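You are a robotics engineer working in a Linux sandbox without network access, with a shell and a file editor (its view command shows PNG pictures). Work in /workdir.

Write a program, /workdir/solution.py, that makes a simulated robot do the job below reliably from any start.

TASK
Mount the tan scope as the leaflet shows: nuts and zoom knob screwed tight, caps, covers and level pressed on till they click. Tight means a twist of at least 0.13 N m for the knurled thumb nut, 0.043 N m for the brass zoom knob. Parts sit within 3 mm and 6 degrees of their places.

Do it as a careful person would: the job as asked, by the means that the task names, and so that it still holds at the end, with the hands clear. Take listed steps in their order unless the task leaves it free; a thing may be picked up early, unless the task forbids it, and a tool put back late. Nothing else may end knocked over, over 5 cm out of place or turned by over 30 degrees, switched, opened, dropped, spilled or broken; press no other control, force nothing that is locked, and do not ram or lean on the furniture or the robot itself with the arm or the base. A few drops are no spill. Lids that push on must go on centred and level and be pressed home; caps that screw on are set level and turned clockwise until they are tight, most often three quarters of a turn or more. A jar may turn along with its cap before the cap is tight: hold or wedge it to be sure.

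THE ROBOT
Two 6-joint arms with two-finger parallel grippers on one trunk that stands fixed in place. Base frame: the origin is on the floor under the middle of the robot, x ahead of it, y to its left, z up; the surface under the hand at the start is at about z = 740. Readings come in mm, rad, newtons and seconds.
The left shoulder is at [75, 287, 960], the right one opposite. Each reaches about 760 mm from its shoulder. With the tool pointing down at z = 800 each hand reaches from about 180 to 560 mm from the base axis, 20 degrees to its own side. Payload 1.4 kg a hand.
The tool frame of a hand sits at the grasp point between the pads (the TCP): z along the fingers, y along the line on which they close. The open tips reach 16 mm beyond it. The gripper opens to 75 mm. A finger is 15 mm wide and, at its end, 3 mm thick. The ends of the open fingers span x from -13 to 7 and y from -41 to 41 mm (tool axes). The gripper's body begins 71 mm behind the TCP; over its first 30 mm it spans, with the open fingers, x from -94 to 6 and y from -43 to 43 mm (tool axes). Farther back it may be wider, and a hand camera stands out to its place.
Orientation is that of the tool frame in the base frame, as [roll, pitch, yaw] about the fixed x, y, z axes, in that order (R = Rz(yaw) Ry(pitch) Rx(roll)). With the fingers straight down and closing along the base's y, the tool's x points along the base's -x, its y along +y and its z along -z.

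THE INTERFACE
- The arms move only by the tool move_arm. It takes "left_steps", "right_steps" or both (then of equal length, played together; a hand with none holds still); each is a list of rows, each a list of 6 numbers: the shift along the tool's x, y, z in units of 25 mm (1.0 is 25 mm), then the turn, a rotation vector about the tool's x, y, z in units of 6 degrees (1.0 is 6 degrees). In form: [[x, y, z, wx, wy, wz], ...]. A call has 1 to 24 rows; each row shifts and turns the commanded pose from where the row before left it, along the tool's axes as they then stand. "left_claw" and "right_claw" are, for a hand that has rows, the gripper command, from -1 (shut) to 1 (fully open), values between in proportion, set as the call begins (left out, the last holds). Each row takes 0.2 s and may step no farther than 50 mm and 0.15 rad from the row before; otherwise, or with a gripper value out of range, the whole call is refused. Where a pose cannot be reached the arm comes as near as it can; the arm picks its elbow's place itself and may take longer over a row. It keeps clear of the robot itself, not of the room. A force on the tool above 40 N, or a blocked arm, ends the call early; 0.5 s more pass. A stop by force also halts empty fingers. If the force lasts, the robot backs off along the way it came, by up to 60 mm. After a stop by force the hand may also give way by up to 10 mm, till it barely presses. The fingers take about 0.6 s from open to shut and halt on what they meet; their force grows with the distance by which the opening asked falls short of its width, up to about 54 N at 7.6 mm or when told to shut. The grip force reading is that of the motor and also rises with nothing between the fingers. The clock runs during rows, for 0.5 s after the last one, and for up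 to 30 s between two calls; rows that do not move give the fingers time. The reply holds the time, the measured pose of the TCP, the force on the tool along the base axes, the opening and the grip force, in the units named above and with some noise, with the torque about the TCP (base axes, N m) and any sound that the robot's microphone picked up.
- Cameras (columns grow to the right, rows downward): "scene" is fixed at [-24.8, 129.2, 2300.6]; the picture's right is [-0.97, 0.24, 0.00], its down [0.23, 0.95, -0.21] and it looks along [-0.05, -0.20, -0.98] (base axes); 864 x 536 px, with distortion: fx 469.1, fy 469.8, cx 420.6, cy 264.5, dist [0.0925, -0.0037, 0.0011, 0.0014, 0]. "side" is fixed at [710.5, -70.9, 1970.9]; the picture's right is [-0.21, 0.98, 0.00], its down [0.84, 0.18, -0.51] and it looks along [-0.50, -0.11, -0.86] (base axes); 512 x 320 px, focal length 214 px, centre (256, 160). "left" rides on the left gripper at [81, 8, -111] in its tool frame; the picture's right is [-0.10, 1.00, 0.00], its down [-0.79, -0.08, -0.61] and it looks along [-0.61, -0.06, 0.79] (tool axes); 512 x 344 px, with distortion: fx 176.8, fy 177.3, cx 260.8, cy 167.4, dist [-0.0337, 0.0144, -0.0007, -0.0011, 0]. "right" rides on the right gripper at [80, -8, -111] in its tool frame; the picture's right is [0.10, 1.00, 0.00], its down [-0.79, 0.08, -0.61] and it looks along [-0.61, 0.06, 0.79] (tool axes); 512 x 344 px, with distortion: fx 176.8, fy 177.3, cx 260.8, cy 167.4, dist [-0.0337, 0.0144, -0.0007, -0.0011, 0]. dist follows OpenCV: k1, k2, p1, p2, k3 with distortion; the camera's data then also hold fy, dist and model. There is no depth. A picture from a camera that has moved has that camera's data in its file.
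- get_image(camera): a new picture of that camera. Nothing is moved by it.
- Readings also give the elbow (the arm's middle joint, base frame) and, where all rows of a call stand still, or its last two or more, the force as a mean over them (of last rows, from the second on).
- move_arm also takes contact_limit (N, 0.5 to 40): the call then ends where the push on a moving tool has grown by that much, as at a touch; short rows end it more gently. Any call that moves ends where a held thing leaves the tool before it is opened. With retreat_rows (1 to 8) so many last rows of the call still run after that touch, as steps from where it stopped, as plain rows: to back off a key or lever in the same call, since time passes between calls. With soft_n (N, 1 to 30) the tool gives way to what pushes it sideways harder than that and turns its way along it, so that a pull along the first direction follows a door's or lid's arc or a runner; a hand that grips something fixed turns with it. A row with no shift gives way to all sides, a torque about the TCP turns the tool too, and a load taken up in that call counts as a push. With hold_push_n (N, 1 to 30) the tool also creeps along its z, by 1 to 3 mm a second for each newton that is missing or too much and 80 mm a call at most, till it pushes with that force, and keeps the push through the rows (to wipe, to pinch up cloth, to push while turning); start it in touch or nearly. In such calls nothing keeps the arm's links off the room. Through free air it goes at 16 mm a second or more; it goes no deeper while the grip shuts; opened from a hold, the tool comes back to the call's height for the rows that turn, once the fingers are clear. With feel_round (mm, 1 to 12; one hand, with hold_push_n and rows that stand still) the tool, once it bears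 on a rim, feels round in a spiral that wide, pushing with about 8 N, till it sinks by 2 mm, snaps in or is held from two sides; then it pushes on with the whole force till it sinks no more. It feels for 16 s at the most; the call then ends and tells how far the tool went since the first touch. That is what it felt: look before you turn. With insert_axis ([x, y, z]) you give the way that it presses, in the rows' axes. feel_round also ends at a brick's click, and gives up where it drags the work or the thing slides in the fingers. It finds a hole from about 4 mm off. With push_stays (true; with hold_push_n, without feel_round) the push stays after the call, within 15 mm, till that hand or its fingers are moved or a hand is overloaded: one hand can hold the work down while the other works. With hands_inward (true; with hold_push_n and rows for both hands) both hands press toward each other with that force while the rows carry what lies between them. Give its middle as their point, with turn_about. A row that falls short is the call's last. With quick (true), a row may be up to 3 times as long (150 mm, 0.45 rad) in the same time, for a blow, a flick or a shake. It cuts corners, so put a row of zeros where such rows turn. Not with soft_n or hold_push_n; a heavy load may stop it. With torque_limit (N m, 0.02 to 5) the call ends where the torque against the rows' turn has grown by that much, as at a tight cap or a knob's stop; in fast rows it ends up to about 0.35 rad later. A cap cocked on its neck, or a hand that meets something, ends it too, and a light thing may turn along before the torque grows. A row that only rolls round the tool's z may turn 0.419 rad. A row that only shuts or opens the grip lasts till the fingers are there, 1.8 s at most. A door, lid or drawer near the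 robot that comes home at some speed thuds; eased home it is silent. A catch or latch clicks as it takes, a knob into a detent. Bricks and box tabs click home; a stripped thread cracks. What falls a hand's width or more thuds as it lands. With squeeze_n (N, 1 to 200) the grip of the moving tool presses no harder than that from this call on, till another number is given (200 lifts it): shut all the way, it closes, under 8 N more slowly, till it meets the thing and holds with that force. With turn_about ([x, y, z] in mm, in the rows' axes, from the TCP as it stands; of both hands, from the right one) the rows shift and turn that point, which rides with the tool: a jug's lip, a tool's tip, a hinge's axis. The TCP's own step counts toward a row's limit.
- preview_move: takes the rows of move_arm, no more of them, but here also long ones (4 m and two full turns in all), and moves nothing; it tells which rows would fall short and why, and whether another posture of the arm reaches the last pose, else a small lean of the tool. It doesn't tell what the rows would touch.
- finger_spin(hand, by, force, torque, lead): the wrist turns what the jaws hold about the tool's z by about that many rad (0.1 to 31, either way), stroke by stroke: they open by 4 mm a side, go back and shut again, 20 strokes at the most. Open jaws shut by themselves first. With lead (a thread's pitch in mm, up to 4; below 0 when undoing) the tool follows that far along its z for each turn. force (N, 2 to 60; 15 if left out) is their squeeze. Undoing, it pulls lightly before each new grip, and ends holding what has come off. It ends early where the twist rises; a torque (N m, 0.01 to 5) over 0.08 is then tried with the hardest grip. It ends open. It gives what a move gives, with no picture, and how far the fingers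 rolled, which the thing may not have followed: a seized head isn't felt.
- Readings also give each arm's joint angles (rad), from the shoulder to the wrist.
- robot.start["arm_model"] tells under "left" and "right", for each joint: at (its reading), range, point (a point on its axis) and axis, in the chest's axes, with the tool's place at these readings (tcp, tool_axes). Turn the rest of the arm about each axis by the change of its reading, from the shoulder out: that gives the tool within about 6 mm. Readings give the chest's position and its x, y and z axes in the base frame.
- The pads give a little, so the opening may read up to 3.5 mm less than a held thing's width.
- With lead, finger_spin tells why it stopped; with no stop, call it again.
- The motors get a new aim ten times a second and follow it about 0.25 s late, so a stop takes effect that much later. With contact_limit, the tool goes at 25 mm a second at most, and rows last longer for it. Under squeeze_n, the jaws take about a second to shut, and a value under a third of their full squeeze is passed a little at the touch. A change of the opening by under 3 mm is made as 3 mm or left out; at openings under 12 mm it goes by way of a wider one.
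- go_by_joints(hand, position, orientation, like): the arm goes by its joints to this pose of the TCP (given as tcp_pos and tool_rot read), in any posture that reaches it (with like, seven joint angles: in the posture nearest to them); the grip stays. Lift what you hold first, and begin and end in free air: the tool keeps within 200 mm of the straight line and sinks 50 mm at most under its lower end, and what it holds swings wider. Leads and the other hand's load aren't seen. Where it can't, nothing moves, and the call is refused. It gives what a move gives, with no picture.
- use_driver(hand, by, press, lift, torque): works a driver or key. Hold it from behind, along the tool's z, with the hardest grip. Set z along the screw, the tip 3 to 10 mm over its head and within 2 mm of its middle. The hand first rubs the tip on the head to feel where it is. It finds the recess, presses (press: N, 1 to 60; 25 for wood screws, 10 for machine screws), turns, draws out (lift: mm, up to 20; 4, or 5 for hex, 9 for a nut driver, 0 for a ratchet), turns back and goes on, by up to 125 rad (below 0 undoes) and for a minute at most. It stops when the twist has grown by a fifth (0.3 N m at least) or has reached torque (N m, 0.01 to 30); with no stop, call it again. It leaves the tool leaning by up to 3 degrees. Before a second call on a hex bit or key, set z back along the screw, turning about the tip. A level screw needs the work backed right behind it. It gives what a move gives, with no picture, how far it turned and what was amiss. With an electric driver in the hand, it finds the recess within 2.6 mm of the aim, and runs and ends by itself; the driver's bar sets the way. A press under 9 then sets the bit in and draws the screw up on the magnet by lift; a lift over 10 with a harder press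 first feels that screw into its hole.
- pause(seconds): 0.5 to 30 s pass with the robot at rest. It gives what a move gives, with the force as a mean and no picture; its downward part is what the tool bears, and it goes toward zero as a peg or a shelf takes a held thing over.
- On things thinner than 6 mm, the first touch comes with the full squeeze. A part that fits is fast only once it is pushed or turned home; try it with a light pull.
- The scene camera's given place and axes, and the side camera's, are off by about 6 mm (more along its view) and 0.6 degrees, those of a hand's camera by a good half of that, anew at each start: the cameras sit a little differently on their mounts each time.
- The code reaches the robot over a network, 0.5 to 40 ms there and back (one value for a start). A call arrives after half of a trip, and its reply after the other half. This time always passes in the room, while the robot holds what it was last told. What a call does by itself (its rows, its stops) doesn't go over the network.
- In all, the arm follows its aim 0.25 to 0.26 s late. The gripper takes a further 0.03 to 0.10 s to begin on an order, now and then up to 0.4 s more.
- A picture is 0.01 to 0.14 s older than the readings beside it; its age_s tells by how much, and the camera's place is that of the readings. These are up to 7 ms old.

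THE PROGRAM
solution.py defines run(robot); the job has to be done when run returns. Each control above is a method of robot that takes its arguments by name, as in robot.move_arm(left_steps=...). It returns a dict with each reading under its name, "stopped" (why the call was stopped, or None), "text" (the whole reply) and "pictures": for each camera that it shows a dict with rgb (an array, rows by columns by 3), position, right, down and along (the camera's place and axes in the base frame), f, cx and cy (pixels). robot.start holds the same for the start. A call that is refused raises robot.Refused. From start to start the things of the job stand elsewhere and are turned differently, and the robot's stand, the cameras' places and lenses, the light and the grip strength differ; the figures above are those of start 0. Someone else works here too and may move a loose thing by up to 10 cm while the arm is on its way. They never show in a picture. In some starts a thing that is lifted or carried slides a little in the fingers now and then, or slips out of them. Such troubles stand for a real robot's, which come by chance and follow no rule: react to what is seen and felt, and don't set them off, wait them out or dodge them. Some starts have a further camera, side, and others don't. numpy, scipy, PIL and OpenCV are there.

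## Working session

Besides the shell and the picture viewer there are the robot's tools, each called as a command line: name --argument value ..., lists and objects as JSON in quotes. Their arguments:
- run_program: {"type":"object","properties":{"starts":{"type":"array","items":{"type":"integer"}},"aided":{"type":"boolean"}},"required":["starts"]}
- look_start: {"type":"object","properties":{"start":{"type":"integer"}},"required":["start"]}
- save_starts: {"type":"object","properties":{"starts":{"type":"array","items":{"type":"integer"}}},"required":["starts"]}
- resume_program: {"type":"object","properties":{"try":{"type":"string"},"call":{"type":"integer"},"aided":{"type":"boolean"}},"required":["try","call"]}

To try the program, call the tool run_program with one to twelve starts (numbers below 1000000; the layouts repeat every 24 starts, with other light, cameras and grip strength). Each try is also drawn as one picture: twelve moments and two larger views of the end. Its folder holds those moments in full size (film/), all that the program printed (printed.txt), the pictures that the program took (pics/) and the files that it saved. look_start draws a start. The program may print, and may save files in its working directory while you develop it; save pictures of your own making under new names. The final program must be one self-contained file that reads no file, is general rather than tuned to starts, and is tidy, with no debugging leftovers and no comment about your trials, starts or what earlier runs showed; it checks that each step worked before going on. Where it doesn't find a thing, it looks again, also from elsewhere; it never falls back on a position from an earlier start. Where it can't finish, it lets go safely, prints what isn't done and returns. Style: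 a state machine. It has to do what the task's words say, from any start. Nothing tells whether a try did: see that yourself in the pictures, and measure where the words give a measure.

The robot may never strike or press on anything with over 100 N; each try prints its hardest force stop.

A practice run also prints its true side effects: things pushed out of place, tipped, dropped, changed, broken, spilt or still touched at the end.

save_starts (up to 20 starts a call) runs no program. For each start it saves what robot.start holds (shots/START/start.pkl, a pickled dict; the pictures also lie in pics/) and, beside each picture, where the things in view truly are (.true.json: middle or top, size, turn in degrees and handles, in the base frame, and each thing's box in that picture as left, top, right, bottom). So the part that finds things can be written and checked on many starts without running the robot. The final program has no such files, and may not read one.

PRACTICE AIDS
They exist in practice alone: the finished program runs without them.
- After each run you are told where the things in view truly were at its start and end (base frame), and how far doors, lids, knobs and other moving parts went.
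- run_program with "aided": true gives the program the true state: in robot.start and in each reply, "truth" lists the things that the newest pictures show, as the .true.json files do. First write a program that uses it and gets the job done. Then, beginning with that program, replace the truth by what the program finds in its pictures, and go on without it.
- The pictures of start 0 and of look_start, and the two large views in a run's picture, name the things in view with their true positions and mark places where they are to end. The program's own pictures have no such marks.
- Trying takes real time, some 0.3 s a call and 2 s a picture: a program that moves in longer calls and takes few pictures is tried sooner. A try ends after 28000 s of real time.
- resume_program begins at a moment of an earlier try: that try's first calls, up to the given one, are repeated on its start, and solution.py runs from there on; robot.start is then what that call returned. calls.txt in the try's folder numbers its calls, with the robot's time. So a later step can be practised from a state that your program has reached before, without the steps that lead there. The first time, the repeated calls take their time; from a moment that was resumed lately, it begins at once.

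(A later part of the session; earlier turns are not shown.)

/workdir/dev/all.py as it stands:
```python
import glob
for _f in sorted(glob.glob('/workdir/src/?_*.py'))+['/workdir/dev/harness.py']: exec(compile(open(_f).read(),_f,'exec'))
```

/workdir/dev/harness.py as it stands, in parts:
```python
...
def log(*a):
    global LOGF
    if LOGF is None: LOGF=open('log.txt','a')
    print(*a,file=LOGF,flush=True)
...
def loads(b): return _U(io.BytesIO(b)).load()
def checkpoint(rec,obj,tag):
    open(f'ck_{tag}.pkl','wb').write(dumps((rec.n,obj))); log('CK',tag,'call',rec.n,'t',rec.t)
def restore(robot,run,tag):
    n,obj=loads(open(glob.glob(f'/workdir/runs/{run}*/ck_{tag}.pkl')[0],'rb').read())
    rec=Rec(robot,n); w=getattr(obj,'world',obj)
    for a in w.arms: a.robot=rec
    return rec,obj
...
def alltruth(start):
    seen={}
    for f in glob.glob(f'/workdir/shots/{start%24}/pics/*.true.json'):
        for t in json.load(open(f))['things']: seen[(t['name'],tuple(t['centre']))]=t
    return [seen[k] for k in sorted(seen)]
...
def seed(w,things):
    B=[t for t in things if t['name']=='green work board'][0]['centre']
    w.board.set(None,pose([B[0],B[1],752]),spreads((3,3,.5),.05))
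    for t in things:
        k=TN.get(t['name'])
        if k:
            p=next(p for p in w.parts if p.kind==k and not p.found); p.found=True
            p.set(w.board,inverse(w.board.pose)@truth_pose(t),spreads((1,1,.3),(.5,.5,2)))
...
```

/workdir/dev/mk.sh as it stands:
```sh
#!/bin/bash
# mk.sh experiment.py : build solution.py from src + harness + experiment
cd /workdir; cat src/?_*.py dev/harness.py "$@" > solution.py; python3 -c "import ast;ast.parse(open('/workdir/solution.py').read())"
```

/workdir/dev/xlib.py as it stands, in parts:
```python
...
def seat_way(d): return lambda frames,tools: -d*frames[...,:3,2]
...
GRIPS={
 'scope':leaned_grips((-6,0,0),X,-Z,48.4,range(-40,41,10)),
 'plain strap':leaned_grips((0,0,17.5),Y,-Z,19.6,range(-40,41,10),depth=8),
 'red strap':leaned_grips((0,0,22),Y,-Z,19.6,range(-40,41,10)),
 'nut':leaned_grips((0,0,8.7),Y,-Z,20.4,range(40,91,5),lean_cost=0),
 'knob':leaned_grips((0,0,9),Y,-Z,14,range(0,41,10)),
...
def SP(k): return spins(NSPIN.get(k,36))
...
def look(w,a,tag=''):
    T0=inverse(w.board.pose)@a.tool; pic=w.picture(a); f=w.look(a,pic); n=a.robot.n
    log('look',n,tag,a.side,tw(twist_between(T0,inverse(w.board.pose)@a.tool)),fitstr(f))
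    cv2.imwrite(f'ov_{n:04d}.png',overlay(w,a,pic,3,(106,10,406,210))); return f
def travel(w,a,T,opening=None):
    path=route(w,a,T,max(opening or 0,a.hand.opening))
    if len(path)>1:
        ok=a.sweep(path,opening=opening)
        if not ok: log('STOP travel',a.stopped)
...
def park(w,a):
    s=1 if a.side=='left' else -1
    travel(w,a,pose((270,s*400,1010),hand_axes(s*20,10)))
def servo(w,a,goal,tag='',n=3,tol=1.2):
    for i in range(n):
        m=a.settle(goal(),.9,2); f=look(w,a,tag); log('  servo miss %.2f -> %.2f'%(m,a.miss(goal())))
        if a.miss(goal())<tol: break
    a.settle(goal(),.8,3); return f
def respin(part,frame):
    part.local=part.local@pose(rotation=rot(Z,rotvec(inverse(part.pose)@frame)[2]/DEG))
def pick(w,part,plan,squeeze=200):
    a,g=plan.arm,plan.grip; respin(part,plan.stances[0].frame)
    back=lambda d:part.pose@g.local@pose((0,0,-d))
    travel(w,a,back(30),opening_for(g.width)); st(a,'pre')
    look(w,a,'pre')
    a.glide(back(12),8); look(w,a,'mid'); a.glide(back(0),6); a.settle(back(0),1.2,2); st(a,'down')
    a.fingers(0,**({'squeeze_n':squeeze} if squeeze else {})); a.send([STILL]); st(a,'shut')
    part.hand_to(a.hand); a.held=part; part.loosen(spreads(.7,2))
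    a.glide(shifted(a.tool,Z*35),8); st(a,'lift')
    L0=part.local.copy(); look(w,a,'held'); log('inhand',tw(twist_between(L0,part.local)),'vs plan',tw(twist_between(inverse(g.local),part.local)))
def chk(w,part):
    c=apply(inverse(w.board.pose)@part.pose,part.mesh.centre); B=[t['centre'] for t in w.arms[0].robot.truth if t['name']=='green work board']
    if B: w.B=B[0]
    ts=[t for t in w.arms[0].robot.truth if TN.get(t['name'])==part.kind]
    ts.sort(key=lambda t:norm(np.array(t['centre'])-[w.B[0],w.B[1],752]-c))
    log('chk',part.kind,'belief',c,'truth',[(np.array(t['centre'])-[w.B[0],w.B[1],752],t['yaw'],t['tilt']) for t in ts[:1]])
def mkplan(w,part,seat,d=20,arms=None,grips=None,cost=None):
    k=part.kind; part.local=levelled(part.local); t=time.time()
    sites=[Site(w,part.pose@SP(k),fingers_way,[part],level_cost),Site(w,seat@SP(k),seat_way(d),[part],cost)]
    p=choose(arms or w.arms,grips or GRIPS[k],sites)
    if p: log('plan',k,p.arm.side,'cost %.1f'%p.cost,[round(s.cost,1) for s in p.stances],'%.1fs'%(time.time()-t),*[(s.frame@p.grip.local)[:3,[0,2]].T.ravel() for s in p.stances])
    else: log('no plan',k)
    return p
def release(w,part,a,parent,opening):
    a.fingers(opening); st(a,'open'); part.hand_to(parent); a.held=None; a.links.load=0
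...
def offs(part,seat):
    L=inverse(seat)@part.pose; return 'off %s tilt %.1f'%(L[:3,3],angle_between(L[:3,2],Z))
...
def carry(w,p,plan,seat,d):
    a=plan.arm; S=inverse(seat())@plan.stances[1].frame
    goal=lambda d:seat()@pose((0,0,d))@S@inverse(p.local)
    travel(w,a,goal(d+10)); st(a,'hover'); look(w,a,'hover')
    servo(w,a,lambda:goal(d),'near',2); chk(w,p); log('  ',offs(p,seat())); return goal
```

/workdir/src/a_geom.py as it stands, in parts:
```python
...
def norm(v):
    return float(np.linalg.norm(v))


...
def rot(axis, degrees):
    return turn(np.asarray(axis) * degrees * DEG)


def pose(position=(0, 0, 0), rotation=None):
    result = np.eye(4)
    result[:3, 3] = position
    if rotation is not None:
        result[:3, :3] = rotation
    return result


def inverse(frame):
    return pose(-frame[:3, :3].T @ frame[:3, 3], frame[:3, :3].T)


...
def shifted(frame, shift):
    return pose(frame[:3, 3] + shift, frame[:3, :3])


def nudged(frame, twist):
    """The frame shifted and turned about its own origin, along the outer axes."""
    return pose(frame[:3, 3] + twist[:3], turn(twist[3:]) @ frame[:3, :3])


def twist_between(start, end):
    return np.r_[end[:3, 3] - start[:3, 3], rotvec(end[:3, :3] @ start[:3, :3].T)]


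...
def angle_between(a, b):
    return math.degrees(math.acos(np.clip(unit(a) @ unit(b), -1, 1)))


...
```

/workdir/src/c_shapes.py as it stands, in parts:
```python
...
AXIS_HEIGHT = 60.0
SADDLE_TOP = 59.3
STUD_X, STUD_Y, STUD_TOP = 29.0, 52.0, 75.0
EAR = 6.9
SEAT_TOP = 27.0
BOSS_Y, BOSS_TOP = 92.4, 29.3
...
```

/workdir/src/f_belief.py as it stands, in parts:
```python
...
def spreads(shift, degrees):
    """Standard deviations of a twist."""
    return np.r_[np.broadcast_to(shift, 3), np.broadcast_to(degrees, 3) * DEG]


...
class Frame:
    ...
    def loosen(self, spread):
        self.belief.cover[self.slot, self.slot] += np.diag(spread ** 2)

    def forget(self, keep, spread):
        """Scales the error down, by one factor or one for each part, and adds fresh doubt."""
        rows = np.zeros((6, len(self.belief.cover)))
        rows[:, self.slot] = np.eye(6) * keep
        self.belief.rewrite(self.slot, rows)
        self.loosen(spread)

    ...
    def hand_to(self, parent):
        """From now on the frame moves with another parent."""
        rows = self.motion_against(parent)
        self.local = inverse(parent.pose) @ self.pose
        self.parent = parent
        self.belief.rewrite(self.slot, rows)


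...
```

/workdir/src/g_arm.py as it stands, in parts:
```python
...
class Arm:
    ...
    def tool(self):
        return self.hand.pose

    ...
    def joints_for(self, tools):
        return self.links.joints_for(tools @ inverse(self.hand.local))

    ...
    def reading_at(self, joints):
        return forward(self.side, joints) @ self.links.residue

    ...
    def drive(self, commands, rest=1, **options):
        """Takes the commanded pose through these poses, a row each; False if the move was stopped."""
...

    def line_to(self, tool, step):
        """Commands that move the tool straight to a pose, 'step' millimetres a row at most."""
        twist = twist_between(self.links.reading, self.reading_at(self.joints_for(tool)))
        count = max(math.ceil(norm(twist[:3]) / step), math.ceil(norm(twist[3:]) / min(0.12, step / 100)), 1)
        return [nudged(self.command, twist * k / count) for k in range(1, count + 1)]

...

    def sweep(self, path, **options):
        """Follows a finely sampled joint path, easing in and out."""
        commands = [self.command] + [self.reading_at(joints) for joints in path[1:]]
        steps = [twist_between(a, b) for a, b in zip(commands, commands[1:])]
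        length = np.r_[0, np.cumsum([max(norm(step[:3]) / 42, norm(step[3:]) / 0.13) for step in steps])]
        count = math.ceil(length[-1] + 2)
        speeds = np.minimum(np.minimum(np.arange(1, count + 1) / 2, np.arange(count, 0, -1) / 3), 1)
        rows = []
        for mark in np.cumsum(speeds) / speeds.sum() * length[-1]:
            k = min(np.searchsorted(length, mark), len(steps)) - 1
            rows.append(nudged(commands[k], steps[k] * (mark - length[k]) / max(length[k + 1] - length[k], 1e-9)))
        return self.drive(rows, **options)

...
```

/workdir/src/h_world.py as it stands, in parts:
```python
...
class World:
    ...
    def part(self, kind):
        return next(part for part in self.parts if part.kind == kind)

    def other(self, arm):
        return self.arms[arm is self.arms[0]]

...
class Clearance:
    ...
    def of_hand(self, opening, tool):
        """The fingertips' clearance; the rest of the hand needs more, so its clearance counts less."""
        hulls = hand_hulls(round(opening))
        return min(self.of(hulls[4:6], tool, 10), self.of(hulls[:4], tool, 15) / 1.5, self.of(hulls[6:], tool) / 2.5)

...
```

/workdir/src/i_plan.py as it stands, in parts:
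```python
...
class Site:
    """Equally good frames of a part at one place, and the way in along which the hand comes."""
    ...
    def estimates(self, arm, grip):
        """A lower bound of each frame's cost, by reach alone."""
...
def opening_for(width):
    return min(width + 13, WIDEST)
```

resume_program --try "runs/009_start1" --call 66 --aided true

```text
start 1: the program crashed; ended at 103 s after 32 calls; force stops 0; side effects: none; picture: runs/011_start1/film.png
truly, at the start (base frame, mm): tan scope middle [540.0, 135.0, 789.0], turned -90.0 degrees; plain ring strap middle [553.0, -84.0, 762.0], turned -178.0 degrees; ring strap with red seat middle [491.0, -254.0, 765.0], turned 4.0 degrees; knurled thumb nut middle [357.0, -60.0, 762.0], turned 103.0 degrees; knurled thumb nut middle [287.0, -225.0, 762.0], turned -31.0 degrees; knurled thumb nut middle [335.0, -427.0, 762.0], turned 100.0 degrees; knurled thumb nut middle [574.0, -206.0, 762.0], turned 53.0 degrees; red spirit level middle [443.0, -267.0, 761.0], turned -73.0 degrees; brass zoom knob middle [410.0, -450.0, 776.0], turned -90.0 degrees; large turret cap middle [317.0, 219.0, 762.0], turned 180.0 degrees; small turret cap middle [360.0, 201.0, 766.0], turned -90.0 degrees; big lens cover middle [356.0, -244.0, 781.0], turned 0.0 degrees; small lens cover middle [371.0, 284.0, 775.0], turned 0.0 degrees; scope mount jig middle [430.0, -80.0, 789.0], turned -90.0 degrees; green work board middle [430.0, -80.0, 761.0], turned -90.0 degrees
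truly, at the end (base frame, mm): tan scope middle [430.0, -82.0, 815.0], turned -90.0 degrees; plain ring strap middle [553.0, -84.0, 762.0], turned -178.0 degrees; ring strap with red seat middle [430.0, -132.0, 825.0], turned 90.0 degrees; knurled thumb nut middle [357.0, -60.0, 762.0], turned 103.0 degrees; knurled thumb nut middle [287.0, -225.0, 762.0], turned -31.0 degrees; knurled thumb nut middle [335.0, -427.0, 762.0], turned 100.0 degrees; knurled thumb nut middle [574.0, -206.0, 762.0], turned 53.0 degrees; red spirit level middle [443.0, -267.0, 761.0], turned -73.0 degrees; brass zoom knob middle [410.0, -450.0, 776.0], turned -90.0 degrees; large turret cap middle [317.0, 219.0, 762.0], turned -180.0 degrees; small turret cap middle [360.0, 201.0, 766.0], turned -90.0 degrees; big lens cover middle [356.0, -244.0, 781.0], turned 0.0 degrees; small lens cover middle [371.0, 284.0, 775.0], turned 0.0 degrees; scope mount jig middle [430.0, -80.0, 789.0], turned -90.0 degrees; green work board middle [430.0, -80.0, 761.0], turned -90.0 degrees; scope leaflet middle [730.0, -107.0, 873.0], turned -90.0 degrees
Traceback (most recent call last):
  File "solution.py", line 1554, in run
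    plan=mkplan(w,p,seat()@pose((0,0,4)),20); a=plan.arm; park(w,w.other(a))
                                                ^^^^^^^^
AttributeError: 'NoneType' object has no attribute 'arm'
```

```bash
cd /workdir; ls runs | tail -1; cut -c1-200 runs/011*/log.txt
```

```text
011_start1
plan red strap right cost 4.1 [np.float64(0.6), np.float64(3.3)] 0.3s [-0.07  0.98  0.18 -0.02  0.18 -0.98] [-0.98  0.    0.17 -0.17 -0.   -0.98]
pre right call 69 t 76.0 rd-cmd [-0.6 -1.5 0.8|-0.1 0.1 0.3] F [-2.5  0.5 -0.1] T [-0.02  0.01  0.02] w 32.5 stop None []
look 70 pre right [1.7 1.3 4.5|0.2 0.2 -0.2] jig:0.52/34 board:0.83/38 stands:0.74/16 scope:0.84/133 red strap:0.83/138 nut:0.48/73 nut:0.46/58 big cover:0.84/132 level:0.78/58 hand:0.97/81
look 72 mid right [0.1 0.2 0.6|0.0 0.1 -0.1] jig:0.41/37 board:0.79/40 stands:0.82/14 scope:0.82/153 red strap:0.82/134 nut:0.16/39 nut:0.49/66 big cover:0.82/145 level:0.67/53 hand:0.96/81
down right call 75 t 80.9 rd-cmd [0.2 0.1 1.0|0.1 -0.4 0.0] F [-2.2  0.3  0.4] T [ 0.01 -0.01 -0.01] w 32.5 stop None []
shut right call 77 t 82.6 rd-cmd [-0.3 0.7 0.9|0.2 -0.1 0.0] F [-1.6 -0.1  1.8] T [-0.02 -0.03 -0.01] w 19.4 stop None []
lift right call 78 t 84.3 rd-cmd [-0.8 0.5 -1.0|0.1 0.2 0.0] F [-0.6 -0.6 -1. ] T [ 0.05  0.01 -0.02] w 19.4 stop None []
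look 79 held right [0.1 -0.4 -0.6|-0.0 -0.0 0.0] jig:0.59/38 board:0.83/41 stands:0.74/13 scope:0.83/138 red strap:0.85/124 nut:0.48/73 nut:0.47/57 big cover:0.83/133 level:0.76/50
inhand [-0.2 1.2 -0.4|-0.4 0.1 0.1] vs plan [0.3 0.1 -0.3|-0.5 0.2 0.0]
chk red strap belief [  61.35 -174.51   46.27] truth [(array([  62., -174.,   45.]), 5.0, 0)]
hover right call 80 t 88.8 rd-cmd [0.4 0.1 -0.2|0.1 0.0 -0.0] F [2.3 1.4 0.6] T [0.03 0.02 0.03] w 19.4 stop None []
look 81 hover right [3.9 -1.6 0.7|-0.3 -0.4 0.2] jig:0.72/276 board:0.92/75 stands:0.83/60 scope:0.75/342 red strap:0.75/119 plain strap:0.93/21 nut:0.55/46 big cover:0.79/95
look 84 near right [0.4 -1.4 0.1|-0.1 -0.1 -0.1] jig:0.74/320 board:0.96/51 stands:0.80/57 scope:0.75/357 red strap:0.71/117 plain strap:0.93/22 nut:0.54/51 big cover:0.79/100
  servo miss 2.06 -> 2.63
look 87 near right [-0.1 0.0 -0.0|0.0 0.0 0.0] jig:0.74/318 board:0.98/49 stands:0.81/58 scope:0.74/365 red strap:0.72/115 plain strap:0.94/20 nut:0.53/49 big cover:0.78/107
  servo miss 1.37 -> 1.42
chk red strap belief [  1.74 -51.95  94.81] truth [(array([  3., -52.,  94.]), 90.0, 1)]
   off [ 2.23 -0.77 21.8 ] tilt 0.4
d right call 90 t 96.1 rd-cmd [-0.0 -0.4 0.5|-0.0 -0.3 -0.1] F [ 2.9  1.  -0.1] T [ 0.01  0.01 -0.01] w 19.4 stop None []
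   off [ 2.43 -1.24 19.99] tilt 0.4
d right call 91 t 97.0 rd-cmd [-0.9 -1.2 0.3|0.0 -0.1 -0.1] F [3.6 1.5 1.1] T [-0.01  0.02  0.02] w 19.4 stop None []
   off [ 1.5  -1.98 16.79] tilt 0.3
d right call 92 t 98.1 rd-cmd [-2.3 -0.2 1.2|0.2 0.0 -0.1] F [-7.2 -1.8 -0.3] T [ 0.   -0.02  0.  ] w 19.4 stop None []
   off [ 0.19 -1.21 14.66] tilt 0.4
d right call 93 t 99.0 rd-cmd [-2.2 -0.3 0.7|0.3 -0.0 -0.1] F [2.5 1.1 0.9] T [-0.01  0.04 -0.02] w 19.4 stop None []
   off [ 0.33 -1.21 11.15] tilt 0.5
d right call 94 t 100.0 rd-cmd [-1.9 0.1 1.9|0.2 0.1 -0.1] F [-1.1 -0.4  0.3] T [0.01 0.04 0.01] w 19.4 stop None []
   off [ 0.55 -0.86  9.33] tilt 0.4
look 95 down right [0.0 -0.6 0.3|0.1 0.0 -0.1] jig:0.72/331 board:0.97/45 stands:0.86/53 scope:0.72/381 red strap:0.69/116 plain strap:0.91/17 nut:0.50/54 big cover:0.77/109
chk red strap belief [  0.17 -52.69  82.65] truth [(array([  1., -53.,  82.]), 90.0, 1)]
open right call 96 t 101.2 rd-cmd [-1.4 -0.1 0.6|0.3 0.1 -0.1] F [-4.  -0.9 -0.4] T [ 0.   -0.01  0.01] w 33.6 stop None []
look 98 after right [1.1 0.1 0.1|-0.1 -0.0 -0.1] jig:0.73/269 board:0.93/78 stands:0.80/63 scope:0.74/334 red strap:0.80/97 plain strap:0.89/32 nut:0.51/45 big cover:0.78/95 hand:0.91/76
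chk red strap belief [ -0.17 -52.58  72.85] truth [(array([  0., -52.,  73.]), 90.0, 0)]
   off [ 0.13 -1.36 -0.17] tilt 0.1
CK red call 98 t 102.6
no plan plain strap
```

```bash
cd /workdir; python3 - <<'EOF'
s=open('src/g_arm.py').read()
i=s.index('    def line_to('); j=s.index('    def sweep(')
s=s[:i]+'''    def line_to(self, tool, step, gain=1.0):
        """Commands that move the tool straight to a pose, 'step' millimetres a row at most."""
        twist = gain * twist_between(self.links.reading, self.reading_at(self.joints_for(tool)))
        count = max(math.ceil(norm(twist[:3]) / step), math.ceil(norm(twist[3:]) / min(0.12, step / 100)), 1)
        return [nudged(self.command, twist * k / count) for k in range(1, count + 1)]

    def glide(self, tool, step=12.0, **options):
        return self.drive(self.line_to(tool, step), **options)

    def miss(self, tool, loose=None):
        """How far the tool is from a pose; along the loose direction it counts for less."""
        twist = twist_between(self.tool, tool)
        if loose is not None:
            twist[:3] -= 0.7 * loose * (twist[:3] @ loose)
        return math.hypot(norm(twist[:3]), 25 * norm(twist[3:]))

    def settle(self, tool, within=0.7, tries=6, loose=None):
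        """The joints stick and slip, so the last millimetre takes several cautious steps."""
        for _ in range(tries):
            miss = self.miss(tool, loose)
            if miss < within:
                break
            self.drive(self.line_to(tool, 6.0, max(0.5, 1 - 1 / miss)), rest=0)
        return self.miss(tool, loose)

'''+s[j:]
open('src/g_arm.py','w').write(s)
s=open('dev/xlib.py').read()
s=s.replace("m=a.settle(goal(),.9,2); f=look","n0=a.robot.n; m=a.settle(goal(),.9,4); tag+=str(a.robot.n-n0); f=look").replace("    a.settle(goal(),.8,3); return f","    n0=a.robot.n; log('  settle %.2f'%a.settle(goal(),.7,6),a.robot.n-n0); return f")
s=s.replace("a.settle(back(0),1.2,2)","a.settle(back(0),1.0,4)")
s=s.replace('''; respin(part,plan.stances[0].frame)
    back=lambda d:part.pose@g.local@pose((0,0,-d))''','''; TW=inverse(part.pose)@plan.stances[0].frame
    back=lambda d:part.pose@TW@g.local@pose((0,0,-d))''')
s=s.replace("part.hand_to(a.hand); a.held=part; part.loosen(spreads(.7,2))","part.hand_to(a.hand); a.held=part; conform(part,TW,g)")
s=s.replace("Site(w,part.pose@SP(k),fingers_way,[part],level_cost)","Site(w,part.pose@PICKS(k),fingers_way,[part],level_cost)")
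s=s.replace("travel(w,a,back(30),opening_for(g.width))","travel(w,a,back(30),opening_for(g.width+4))")
s+='''
def PICKS(k):
    if k in('red strap','plain strap','level'):
        c=pose((0,0,14)); return np.array([s@c@pose(rotation=rot(X,r))@inverse(c) for s in SP(k) for r in (0,7,-7,14,-14,21,-21)])
    return SP(k)
def conform(part,TW,g):
    ideal=inverse(g.local); L=part.local@TW; d=twist_between(ideal,L)
    d[[1,3,5]]=0; part.local=nudged(ideal,d); part.forget(np.array([1,0,1,0,1,0]),spreads((.6,.2,.6),(.4,2,.4)))
def seatof(w,k,i=0):
    sc=w.part('scope')
    if k=='nut': return lambda:w.jig.pose@pose((STUD_X*(-1,1,-1,1)[i],STUD_Y*(-1,-1,1,1)[i],SADDLE_TOP+EAR+14.5))
'''
open('dev/xlib.py','w').write(s)
EOF
cat > dev/x4.py <<'EOF'
def run(robot):
    rec,w=restore(robot,'011','red')
    for k,y in (('plain strap',STUD_Y),):
        p=w.part(k); seat=lambda:w.jig.pose@pose((0,y,SADDLE_TOP))
        plan=mkplan(w,p,seat()@pose((0,0,4)),20); a=plan.arm; park(w,w.other(a))
        pick(w,p,plan); chk(w,p)
        goal=carry(w,p,plan,seat,18)
        for i in range(5):
            a.drive([shifted(a.command,-Z*2.5)],rest=0); log('  ',offs(p,seat()),a.force)
        release(w,p,a,w.jig,34); p.local[2,3]=SADDLE_TOP; a.glide(a.tool@pose((0,0,-30))); p.loosen(spreads(1,2)); look(w,a,'after'); chk(w,p); log('  ',offs(p,seat()))
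    checkpoint(rec,w,'straps')
    p=[p for p in w.parts if p.kind=='nut'][2]; seat=seatof(w,'nut',0)
    plan=mkplan(w,p,seat()@pose((0,0,6)),14); a=plan.arm; park(w,w.other(a))
    pick(w,p,plan); chk(w,p)
    goal=carry(w,p,plan,seat,12); checkpoint(rec,w,'nut')
    for i in range(7):
        a.drive([shifted(a.command,-Z*1.5)],rest=0); log('  ',offs(p,seat()),a.force,a.text.count('sound'))
    look(w,a,'down'); chk(w,p); checkpoint(rec,w,'nutdown')
    release(w,p,a,w.jig,34); a.glide(a.tool@pose((0,0,-30))); p.loosen(spreads(2,3)); look(w,a,'after'); chk(w,p); log('  ',offs(p,seat()))
    checkpoint(rec,w,'nutfree')
EOF
dev/mk.sh dev/xlib.py dev/x4.py; tail -3 runs/011*/calls.txt
```

```text
96 101.2 s move_arm
97 102.6 s move_arm
98 102.6 s get_image
```

resume_program --try "runs/011_start1" --call 98 --aided true

```text
start 1: the program crashed; ended at 103 s after 0 calls; force stops 0; side effects: none; picture: runs/012_start1/film.png
truly, at the start (base frame, mm): tan scope middle [540.0, 135.0, 789.0], turned -90.0 degrees; plain ring strap middle [553.0, -84.0, 762.0], turned -178.0 degrees; ring strap with red seat middle [491.0, -254.0, 765.0], turned 4.0 degrees; knurled thumb nut middle [357.0, -60.0, 762.0], turned 103.0 degrees; knurled thumb nut middle [287.0, -225.0, 762.0], turned -31.0 degrees; knurled thumb nut middle [335.0, -427.0, 762.0], turned 100.0 degrees; knurled thumb nut middle [574.0, -206.0, 762.0], turned 53.0 degrees; red spirit level middle [443.0, -267.0, 761.0], turned -73.0 degrees; brass zoom knob middle [410.0, -450.0, 776.0], turned -90.0 degrees; large turret cap middle [317.0, 219.0, 762.0], turned 180.0 degrees; small turret cap middle [360.0, 201.0, 766.0], turned -90.0 degrees; big lens cover middle [356.0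, -244.0, 781.0], turned 0.0 degrees; small lens cover middle [371.0, 284.0, 775.0], turned 0.0 degrees; scope mount jig middle [430.0, -80.0, 789.0], turned -90.0 degrees; green work board middle [430.0, -80.0, 761.0], turned -90.0 degrees
truly, at the end (base frame, mm): tan scope middle [430.0, -82.0, 815.0], turned -90.0 degrees; plain ring strap middle [553.0, -84.0, 762.0], turned -178.0 degrees; ring strap with red seat middle [430.0, -132.0, 825.0], turned 90.0 degrees; knurled thumb nut middle [357.0, -60.0, 762.0], turned 103.0 degrees; knurled thumb nut middle [287.0, -225.0, 762.0], turned -31.0 degrees; knurled thumb nut middle [335.0, -427.0, 762.0], turned 100.0 degrees; knurled thumb nut middle [574.0, -206.0, 762.0], turned 53.0 degrees; red spirit level middle [443.0, -267.0, 761.0], turned -73.0 degrees; brass zoom knob middle [410.0, -450.0, 776.0], turned -90.0 degrees; small turret cap middle [360.0, 201.0, 766.0], turned -90.0 degrees; big lens cover middle [356.0, -244.0, 781.0], turned 0.0 degrees; small lens cover middle [371.0, 284.0, 775.0], turned 0.0 degrees; scope mount jig middle [430.0, -80.0, 789.0], turned -90.0 degrees; green work board middle [430.0, -80.0, 761.0], turned -90.0 degrees; scope leaflet middle [730.0, -107.0, 873.0], turned -90.0 degrees; beige work board middle [525.0, -80.0, 559.0], turned -90.0 degrees
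Traceback (most recent call last):
  File "solution.py", line 1568, in run
    plan=mkplan(w,p,seat()@pose((0,0,4)),20); a=plan.arm; park(w,w.other(a))
                                                ^^^^^^^^
AttributeError: 'NoneType' object has no attribute 'arm'
```

```bash
cd /workdir; ls runs | tail -1; cut -c1-180 runs/012*/log.txt
```

```text
012_start1
no plan plain strap
```

```bash
cd /workdir; export OMP_NUM_THREADS=1; cat > dev/t5.py <<'EOF'
exec(open('/workdir/dev/all.py').read()); exec(open('/workdir/dev/xlib.py').read())
n,w=loads(open('/workdir/runs/011_start1/ck_red.pkl','rb').read())
p=w.part('plain strap'); k=p.kind; seat=w.jig.pose@pose((0,STUD_Y,SADDLE_TOP+4))
sites=[Site(w,p.pose@PICKS(k),fingers_way,[p],level_cost),Site(w,seat@SP(k),seat_way(20),[p])]
for a in w.arms:
  for g in GRIPS[k][::2]:
    e=[s.estimates(a,g) for s in sites]
    print(a.side,g.cost,[x.min().round(1) for x in e],[round(s.clearance.of_hand(opening_for(g.width),s.frames[x.argmin()]@g.local),1) for s,x in zip(sites,e)])
EOF
python3 dev/t5.py
```

```text
left 0.8 [np.float64(2.7), np.float64(0.3)] [np.float64(1.6), np.float64(-1.1)]
left 0.6 [np.float64(3.6), np.float64(0.4)] [np.float64(-0.2), np.float64(-1.0)]
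left 0.4 [np.float64(inf), np.float64(0.5)] [np.float64(8.8), np.float64(-0.9)]
left 0.2 [np.float64(inf), np.float64(1.0)] [np.float64(9.7), np.float64(-0.7)]
left 0.0 [np.float64(inf), np.float64(inf)] [np.float64(9.8), np.float64(-0.7)]
left 0.2 [np.float64(inf), np.float64(inf)] [np.float64(9.8), np.float64(-0.7)]
left 0.4 [np.float64(inf), np.float64(inf)] [np.float64(8.4), np.float64(-0.9)]
left 0.6 [np.float64(inf), np.float64(inf)] [np.float64(2.9), np.float64(-1.0)]
left 0.8 [np.float64(inf), np.float64(inf)] [np.float64(-2.3), np.float64(-1.2)]
right 0.8 [np.float64(0.7), np.float64(0.2)] [np.float64(6.4), np.float64(-1.1)]
right 0.6 [np.float64(0.9), np.float64(0.3)] [np.float64(8.2), np.float64(-1.0)]
right 0.4 [np.float64(1.6), np.float64(0.3)] [np.float64(6.6), np.float64(-0.9)]
right 0.2 [np.float64(1.8), np.float64(0.5)] [np.float64(7.0), np.float64(-0.7)]
right 0.0 [np.float64(1.7), np.float64(0.8)] [np.float64(7.0), np.float64(-0.7)]
right 0.2 [np.float64(1.0), np.float64(inf)] [np.float64(9.8), np.float64(-0.7)]
right 0.4 [np.float64(0.7), np.float64(inf)] [np.float64(8.4), np.float64(-0.9)]
right 0.6 [np.float64(0.6), np.float64(inf)] [np.float64(2.9), np.float64(-1.0)]
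right 0.8 [np.float64(0.6), np.float64(inf)] [np.float64(-2.3), np.float64(-1.2)]
```

```bash
cd /workdir; export OMP_NUM_THREADS=1; python3 - <<'EOF'
s=open('dev/xlib.py').read()
s=s.replace("    if k=='nut': return","""    if k=='scope': return lambda:w.jig.pose@pose((0,0,AXIS_HEIGHT))
    if 'strap' in k: return lambda:w.jig.pose@pose((0,STUD_Y*(1 if k[0]=='p' else -1),SADDLE_TOP))
    if k=='knob': return lambda:sc.pose@pose((0,BOSS_Y,BOSS_TOP+8))
    if k=='large cap': return lambda:sc.pose@pose((0,0,28.2))
    if k=='small cap': return lambda:sc.pose@pose((-28.2,0,0),rot(Y,-90))
    if k=='big cover': return lambda:sc.pose@pose((0,-159.7,0),rot(X,90))
    if k=='small cover': return lambda:sc.pose@pose((0,160,0),rot(X,-90))
    if k=='level': return lambda:w.part('red strap').pose@pose((0,0,SEAT_TOP-8))
    if k=='nut': return""")
open('dev/xlib.py','w').write(s)
EOF
cat > dev/t6.py <<'EOF'
exec(open('/workdir/dev/all.py').read()); exec(open('/workdir/dev/xlib.py').read())
log=lambda *a:None
class Fake:
    def __init__(s,start): s.start=pickle.load(open(f'/workdir/shots/{start}/start.pkl','rb'))
for st in map(int,sys.argv[1:]):
    w=World(Fake(st)); seed(w,alltruth(st)); out=[]; ni=0; t=time.time()
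    for p in w.parts:
        k=p.kind; seat=seatof(w,k,ni%4); ni+=k=='nut'
        up=8 if 'strap' in k else 6 if k in('nut','knob') else 0
        r=''
        for f in range(2 if k=='nut' else 1):
            plan=mkplan(w,p,seat()@pose((0,0,up)),20)
            if plan:
                T=plan.stances[1].frame@plan.grip.local; r+='%s%.0f/%d'%(plan.arm.side[0].upper(),plan.cost,angle_between(T[:3,2],-Z))
            else: r+='--'
            p.local=p.local@pose(rotation=rot(X,180))
        out.append(k[:2]+':'+r); p.local=inverse(w.board.pose)@seat()
    print(st,' '.join(out),'%.0fs'%(time.time()-t),flush=True)
EOF
python3 dev/t6.py $(seq 0 11) > /tmp/a.txt & python3 dev/t6.py $(seq 12 23) > /tmp/b.txt; wait; cat /tmp/a.txt /tmp/b.txt
```

```text
0 sc:L2/29 re:-- pl:R9/19 nu:R4/70-- nu:---- nu:R4/65-- nu:---- kn:R1/0 la:R1/0 sm:L3/40 bi:R1/41 sm:L0/50 le:R5/9 7s
1 sc:L2/29 re:R2/9 pl:R4/0 nu:R2/80R3/54 nu:R11/40R11/80 nu:L2/80-- nu:---- kn:R1/0 la:L2/9 sm:L3/40 bi:R1/41 sm:L0/50 le:R8/39 8s
2 sc:L1/19 re:R4/19 pl:R7/9 nu:R2/80R4/80 nu:R8/54-- nu:R2/80R2/80 nu:R9/80-- kn:R1/29 la:L1/0 sm:L3/40 bi:R1/35 sm:L1/41 le:R2/9 8s
3 sc:L1/0 re:R1/19 pl:-- nu:R2/80-- nu:R2/65R13/50 nu:R4/65R4/80 nu:---- kn:R1/39 la:L1/0 sm:L3/40 bi:R2/35 sm:L1/0 le:R2/19 7s
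4 sc:L1/19 re:R1/0 pl:R3/9 nu:L6/80R5/80 nu:R2/59-- nu:--R2/80 nu:---- kn:R1/29 la:L1/0 sm:L3/40 bi:R1/35 sm:L0/41 le:-- 10s
5 sc:L1/19 re:R1/0 pl:R5/9 nu:R3/75-- nu:R12/45-- nu:---- nu:R5/64-- kn:R1/29 la:L1/0 sm:L3/40 bi:R1/35 sm:L1/41 le:R2/0 5s
6 sc:L2/39 re:R1/9 pl:R5/9 nu:R2/50-- nu:--R5/75 nu:R3/75-- nu:--R2/64 kn:R1/0 la:R2/0 sm:R3/45 bi:R1/48 sm:L0/60 le:R2/0 9s
7 sc:L1/19 re:R1/0 pl:R4/0 nu:R2/80R3/75 nu:R13/50R4/75 nu:R3/75R4/80 nu:R3/64R8/75 kn:R1/0 la:L1/0 sm:R3/54 bi:R1/35 sm:L0/41 le:R4/0 7s
8 sc:L1/0 re:R2/19 pl:L4/9 nu:R7/80R5/80 nu:R4/75R6/70 nu:R2/70-- nu:--L11/80 kn:R1/39 la:L1/0 sm:L4/35 bi:R2/35 sm:L1/9 le:R2/9 7s
9 sc:L1/9 re:R1/0 pl:R8/0 nu:R3/70R2/80 nu:R2/50-- nu:R2/70-- nu:---- kn:R1/0 la:L1/0 sm:L4/35 bi:R1/35 sm:L1/31 le:R3/0 9s
10 sc:L1/29 re:R2/9 pl:R2/0 nu:R3/70R2/75 nu:--R5/70 nu:---- nu:R6/75-- kn:R1/0 la:R1/0 sm:R3/45 bi:R1/41 sm:L0/50 le:R3/39 10s
11 sc:L2/29 re:R2/39 pl:R3/9 nu:--R2/75 nu:R7/65R7/65 nu:R2/75-- nu:---- kn:R1/0 la:R2/9 sm:L3/40 bi:R1/41 sm:L0/50 le:R2/0 12s
12 sc:L1/9 re:R1/9 pl:-- nu:R2/75-- nu:R2/59R4/65 nu:--R2/80 nu:--R5/75 kn:R1/39 la:L1/0 sm:L3/40 bi:R1/31 sm:L1/9 le:R3/29 9s
13 sc:L1/0 re:R1/19 pl:L2/0 nu:R3/80R2/80 nu:R2/59R4/75 nu:--R5/59 nu:---- kn:R1/39 la:L1/0 sm:L3/40 bi:R2/35 sm:L1/0 le:L6/9 8s
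14 sc:L1/29 re:R0/0 pl:R5/9 nu:L3/80L2/80 nu:---- nu:R9/75R5/80 nu:---- kn:R1/0 la:R1/0 sm:R3/45 bi:R1/41 sm:L0/50 le:R2/39 9s
15 sc:L2/39 re:R2/0 pl:R9/0 nu:R2/70R2/70 nu:R12/45-- nu:---- nu:---- kn:R1/0 la:R1/0 sm:R3/45 bi:R1/48 sm:L0/60 le:R12/19 5s
16 sc:L2/29 re:R2/19 pl:R5/0 nu:R2/70R2/75 nu:R3/70L10/75 nu:R7/45-- nu:R4/64R8/80 kn:R1/0 la:L2/9 sm:L3/40 bi:R1/41 sm:L0/50 le:R2/19 11s
17 sc:L3/39 re:R2/19 pl:R7/19 nu:R2/80R4/70 nu:R11/40R5/75 nu:R3/75R2/80 nu:---- kn:R1/39 la:L6/19 sm:L3/45 bi:R1/41 sm:L0/50 le:R2/19 8s
18 sc:L2/29 re:R11/9 pl:R5/9 nu:R2/80R2/75 nu:--R10/40 nu:R3/75R3/80 nu:---- kn:R1/0 la:L2/9 sm:L3/40 bi:R1/41 sm:L0/50 le:R10/39 8s
19 sc:L1/9 re:R1/19 pl:R6/19 nu:L2/80L5/80 nu:R11/39R6/70 nu:---- nu:---- kn:R1/29 la:L1/0 sm:L3/40 bi:R1/31 sm:L1/9 le:R4/9 7s
20 sc:L1/19 re:R1/0 pl:L9/19 nu:--R2/70 nu:R12/45R3/65 nu:R4/80-- nu:---- kn:R1/29 la:L3/29 sm:L3/40 bi:R1/35 sm:L0/41 le:R2/9 7s
21 sc:-- re:R1/19 pl:-- nu:R2/80R3/75 nu:R11/39-- nu:R4/70-- nu:---- kn:R1/39 la:L1/0 sm:L3/40 bi:R1/48 sm:L1/59 le:R2/19 5s
22 sc:L1/0 re:R2/39 pl:L9/19 nu:R4/85R3/80 nu:R2/59-- nu:--R3/80 nu:---- kn:R1/39 la:L4/19 sm:L3/40 bi:R2/35 sm:L1/0 le:R2/29 8s
23 sc:L2/29 re:R1/9 pl:R4/9 nu:--R2/75 nu:--R2/65 nu:R8/85R3/75 nu:--R7/64 kn:R1/0 la:R1/0 sm:L3/40 bi:R1/41 sm:L0/50 le:R2/0 9s
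```

```bash
cd /workdir; sed -i 's/plan=mkplan(w,p,seat()@pose((0,0,4)),20)/plan=mkplan(w,p,seat()@pose((0,0,8)),20)/; s/for i in range(5):/for i in range(4):/; s/if p.kind==.nut.\]\[2\]/if p.kind=="nut"][0]/' dev/x4.py; dev/mk.sh dev/xlib.py dev/x4.py
```

```text
(no output)
```

resume_program --try "runs/011_start1" --call 98 --aided true

```text
start 1: the program ran to its end; ended at 158 s after 53 calls; force stops 0; side effects: none; picture: runs/013_start1/film.png
truly, at the start (base frame, mm): tan scope middle [540.0, 135.0, 789.0], turned -90.0 degrees; plain ring strap middle [553.0, -84.0, 762.0], turned -178.0 degrees; ring strap with red seat middle [491.0, -254.0, 765.0], turned 4.0 degrees; knurled thumb nut middle [357.0, -60.0, 762.0], turned 103.0 degrees; knurled thumb nut middle [287.0, -225.0, 762.0], turned -31.0 degrees; knurled thumb nut middle [335.0, -427.0, 762.0], turned 100.0 degrees; knurled thumb nut middle [574.0, -206.0, 762.0], turned 53.0 degrees; red spirit level middle [443.0, -267.0, 761.0], turned -73.0 degrees; brass zoom knob middle [410.0, -450.0, 776.0], turned -90.0 degrees; large turret cap middle [317.0, 219.0, 762.0], turned 180.0 degrees; small turret cap middle [360.0, 201.0, 766.0], turned -90.0 degrees; big lens cover middle [356.0, -244.0, 781.0], turned 0.0 degrees; small lens cover middle [371.0, 284.0, 775.0], turned 0.0 degrees; scope mount jig middle [430.0, -80.0, 789.0], turned -90.0 degrees; green work board middle [430.0, -80.0, 761.0], turned -90.0 degrees
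truly, at the end (base frame, mm): tan scope middle [430.0, -82.0, 815.0], turned -90.0 degrees; plain ring strap middle [430.0, -28.0, 821.0], turned -90.0 degrees; ring strap with red seat middle [430.0, -132.0, 825.0], turned 90.0 degrees; knurled thumb nut middle [357.0, -60.0, 762.0], turned 103.0 degrees; knurled thumb nut middle [401.0, -132.0, 837.0], turned -175.0 degrees; knurled thumb nut middle [335.0, -427.0, 762.0], turned 100.0 degrees; knurled thumb nut middle [574.0, -206.0, 762.0], turned 53.0 degrees; red spirit level middle [443.0, -267.0, 761.0], turned -73.0 degrees; brass zoom knob middle [410.0, -450.0, 776.0], turned -90.0 degrees; large turret cap middle [317.0, 219.0, 762.0], turned -180.0 degrees; small turret cap middle [360.0, 201.0, 766.0], turned -90.0 degrees; big lens cover middle [356.0, -244.0, 781.0], turned 0.0 degrees; small lens cover middle [371.0, 284.0, 775.0], turned 0.0 degrees; scope mount jig middle [430.0, -80.0, 789.0], turned -90.0 degrees; green work board middle [430.0, -80.0, 761.0], turned -90.0 degrees; scope leaflet middle [730.0, -107.0, 873.0], turned -90.0 degrees
```

```bash
cd /workdir; ls runs | tail -1; cut -c1-170 runs/013*/log.txt
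```

```text
013_start1
plan plain strap right cost 7.7 [np.float64(1.8), np.float64(5.9)] 0.6s [-0.03  1.   -0.    0.13  0.   -0.99] [-1.  0. -0.  0. -0. -1.]
pre right call 100 t 108.8 rd-cmd [-1.0 0.4 1.0|0.3 0.1 0.1] F [-6.4 -1.3 -0.3] T [ 0.04 -0.02  0.02] w 36.5 stop None []
look 101 pre right [1.5 -1.0 -0.6|-0.3 0.4 0.0] jig:0.46/232 board:0.88/18 scope:0.50/169 red strap:0.58/108 plain strap:0.77/122 nut:0.33/46 big cover:0.60/35 hand:0.88/
look 103 mid right [0.5 -0.1 0.3|-0.1 0.0 -0.1] jig:0.40/275 board:0.91/17 scope:0.41/117 red strap:0.55/125 plain strap:0.70/134 nut:0.37/12 big cover:0.57/31 hand:0.82/
down right call 105 t 112.7 rd-cmd [0.4 -0.6 1.4|0.0 -0.3 0.2] F [-2.5 -1.2  1. ] T [ 0.03 -0.01 -0.02] w 36.5 stop None []
shut right call 107 t 114.3 rd-cmd [0.2 0.5 1.1|-0.0 -0.4 0.2] F [3.  1.3 1.4] T [-0.07  0.03  0.02] w 19.4 stop None []
lift right call 108 t 116.1 rd-cmd [-0.6 0.1 -1.8|0.0 -0.2 0.2] F [-1.4 -0.7 -1.7] T [ 0.   -0.02  0.03] w 19.4 stop None []
look 109 held right [-0.2 -0.1 -0.4|-0.1 0.0 0.1] jig:0.47/281 board:0.94/15 scope:0.49/160 red strap:0.61/118 plain strap:0.74/84 nut:0.39/46 nut:0.20/11 big cover:0.62/
inhand [-0.3 -0.4 -0.4|0.2 -0.1 -0.5] vs plan [-0.3 -0.4 -0.5|0.2 -0.1 -0.5]
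chk plain strap belief [123.37  -4.13  42.4 ] truth [(array([122.,  -4.,  41.]), -178.0, 0)]
hover right call 110 t 120.6 rd-cmd [0.0 -1.7 -0.4|0.0 -0.0 -0.1] F [-2.6 -1.5 -1.4] T [-0.01 -0.02  0.04] w 19.4 stop None []
look 111 hover right [0.0 -1.8 -1.1|-0.6 0.1 -0.0] jig:0.66/275 board:0.89/81 scope:0.76/375 red strap:0.67/127 plain strap:0.69/68 nut:0.57/56 nut:0.69/28 large cap:0.75
look 115 near3 right [-0.2 -0.6 -0.0|-0.1 -0.1 0.0] jig:0.66/281 board:0.90/82 scope:0.75/364 red strap:0.67/135 plain strap:0.69/81 nut:0.51/61 nut:0.67/30 large cap:0.7
  servo miss 0.76 -> 0.75
  settle 0.65 1
chk plain strap belief [ 0.67 54.23 95.83] truth [(array([ 1., 54., 95.]), -91.0, 7)]
   off [ 0.67  1.47 26.47] tilt 0.1
   off [-0.18  0.84 24.2 ] tilt 0.3 [1.5 1.  0.6]
   off [-0.66  0.87 20.81] tilt 0.3 [ 2.   2.3 -0.2]
   off [-0.21  1.18 20.1 ] tilt 0.3 [-1.3 -1.2 -1. ]
   off [-0.3   1.04 17.4 ] tilt 0.2 [ 0.6 -0.2  0.1]
open right call 121 t 128.1 rd-cmd [-0.5 -1.6 0.7|-0.0 0.2 0.2] F [ 0.1 -0.4  0.2] T [ 0.06  0.02 -0.01] w 34.2 stop None []
look 123 after right [0.5 0.4 0.3|-0.2 0.0 -0.0] jig:0.67/280 board:0.88/85 scope:0.78/365 red strap:0.70/117 plain strap:0.75/67 nut:0.54/57 nut:0.69/28 large cap:0.80/2
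chk plain strap belief [ 0.09 52.89 69.62] truth [(array([ 0., 52., 69.]), -90.0, 0)]
   off [-0.1   0.23  0.26] tilt 0.6
CK straps call 123 t 129.5
plan nut right cost 1.8 [np.float64(1.2), np.float64(0.6)] 0.3s [-0.51 -0.84  0.17 -0.09 -0.14 -0.99] [-0.17  0.03 -0.98  0.97 -0.17 -0.17]
pre right call 125 t 134.7 rd-cmd [-0.7 -1.2 -0.2|-0.1 0.0 -0.1] F [-0.2 -0.7  1. ] T [ 0.   -0.01 -0.03] w 37.4 stop None []
look 126 pre right [-3.1 -4.9 -0.4|0.0 0.1 0.0] board:0.85/47 stands:0.81/36 scope:0.75/104 nut:0.21/53 nut:0.22/20 big cover:0.65/89 level:0.72/76 hand:0.85/80
look 128 mid right [0.0 -0.9 0.4|0.0 0.0 -0.1] board:0.84/34 stands:0.84/22 scope:0.68/130 nut:0.15/62 big cover:0.65/107 level:0.71/89 hand:0.74/80
down right call 129 t 137.7 rd-cmd [-0.9 -1.0 -0.4|0.0 0.2 -0.1] F [-1.5 -1.   1.1] T [0.05 0.   0.04] w 37.4 stop None []
shut right call 131 t 139.3 rd-cmd [-0.5 -1.4 -0.3|0.1 0.0 -0.1] F [-0.8 -0.5 -0.9] T [-0.01  0.05 -0.01] w 19.1 stop None []
lift right call 132 t 141.1 rd-cmd [0.7 -0.8 -2.0|0.1 0.1 0.0] F [ 0.1  0.4 -1.4] T [0.01 0.   0.01] w 19.1 stop None []
look 133 held right [0.1 -0.9 -0.3|-0.1 0.1 -0.3] jig:0.06/7 board:0.86/58 stands:0.85/32 scope:0.77/108 nut:0.47/47 nut:0.36/25 big cover:0.65/86 level:0.73/74
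inhand [-0.2 0.1 0.4|-0.0 -0.7 0.0] vs plan [0.5 0.1 0.2|-0.0 -0.8 0.0]
chk nut belief [-142.97 -144.34   42.93] truth [(array([-142., -144.,   43.]), -32.0, 90)]
hover right call 134 t 146.3 rd-cmd [0.1 -1.1 -0.7|-0.5 0.4 0.4] F [ 0.  -0.4  1.2] T [-0.03  0.01  0.02] w 19.1 stop None []
look 135 hover right [0.6 -1.7 -1.4|-0.9 -0.0 0.4] jig:0.20/145 board:0.60/33 scope:0.40/283 red strap:0.68/45 plain strap:0.57/52 nut:0.46/25 nut:0.10/31 big cover:0.59/
look 139 near3 right [-0.4 -0.1 -0.1|-0.0 -0.0 0.2] jig:0.39/197 board:0.56/31 scope:0.42/268 red strap:0.64/40 plain strap:0.69/40 nut:0.38/28 nut:0.11/31 big cover:0.55
  servo miss 0.65 -> 1.13
  settle 0.69 1
chk nut belief [-26.52 -52.73  99.64] truth [(array([-28., -52.,  99.]), -175.0, 1)]
   off [ 2.55 -1.52 18.68] tilt 0.3
CK nut call 140 t 150.1
   off [ 2.19 -1.5  16.57] tilt 0.2 [-0.5 -0.7 -0.4] 0
   off [ 2.08 -1.35 15.48] tilt 0.2 [ 1.2 -0.1  0.5] 0
   off [ 2.04 -1.03 13.49] tilt 0.2 [-1.7 -0.2  1.5] 0
   off [ 2.   -1.76 12.71] tilt 0.3 [-0.4  1.3  0.8] 0
   off [ 2.23 -1.74 10.61] tilt 0.2 [-1.7 -0.5  2.3] 0
   off [ 1.54 -1.73  9.52] tilt 0.2 [0.6 0.2 0.9] 0
   off [ 2.5  -1.69  8.93] tilt 0.3 [-1.2 -0.6  2.3] 0
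look 148 down right [-0.3 0.1 -0.2|-0.0 0.0 0.1] jig:0.50/311 board:0.49/19 scope:0.47/227 red strap:0.66/31 plain strap:0.69/37 nut:0.33/26 nut:0.34/31 nut:0.12/26 big c
chk nut belief [-26.77 -52.83  89.69] truth [(array([-28., -53.,  89.]), -175.0, 1)]
CK nutdown call 148 t 155.1
open right call 149 t 156.4 rd-cmd [-0.8 -0.8 -0.0|0.0 -0.3 0.2] F [-0.1 -0.3  0.4] T [ 0.    0.   -0.01] w 34.2 stop None []
look 151 after right [0.5 -0.6 -0.3|-0.2 -0.0 0.1] jig:0.49/287 board:0.46/16 scope:0.48/224 red strap:0.56/30 plain strap:0.69/31 nut:0.46/28 nut:0.35/30 nut:0.14/24 big
chk nut belief [-25.12 -52.21  87.01] truth [(array([-29., -52.,  85.]), -175.0, 0)]
   off [ 3.92 -0.99  5.99] tilt 2.8
CK nutfree call 151 t 157.7
```

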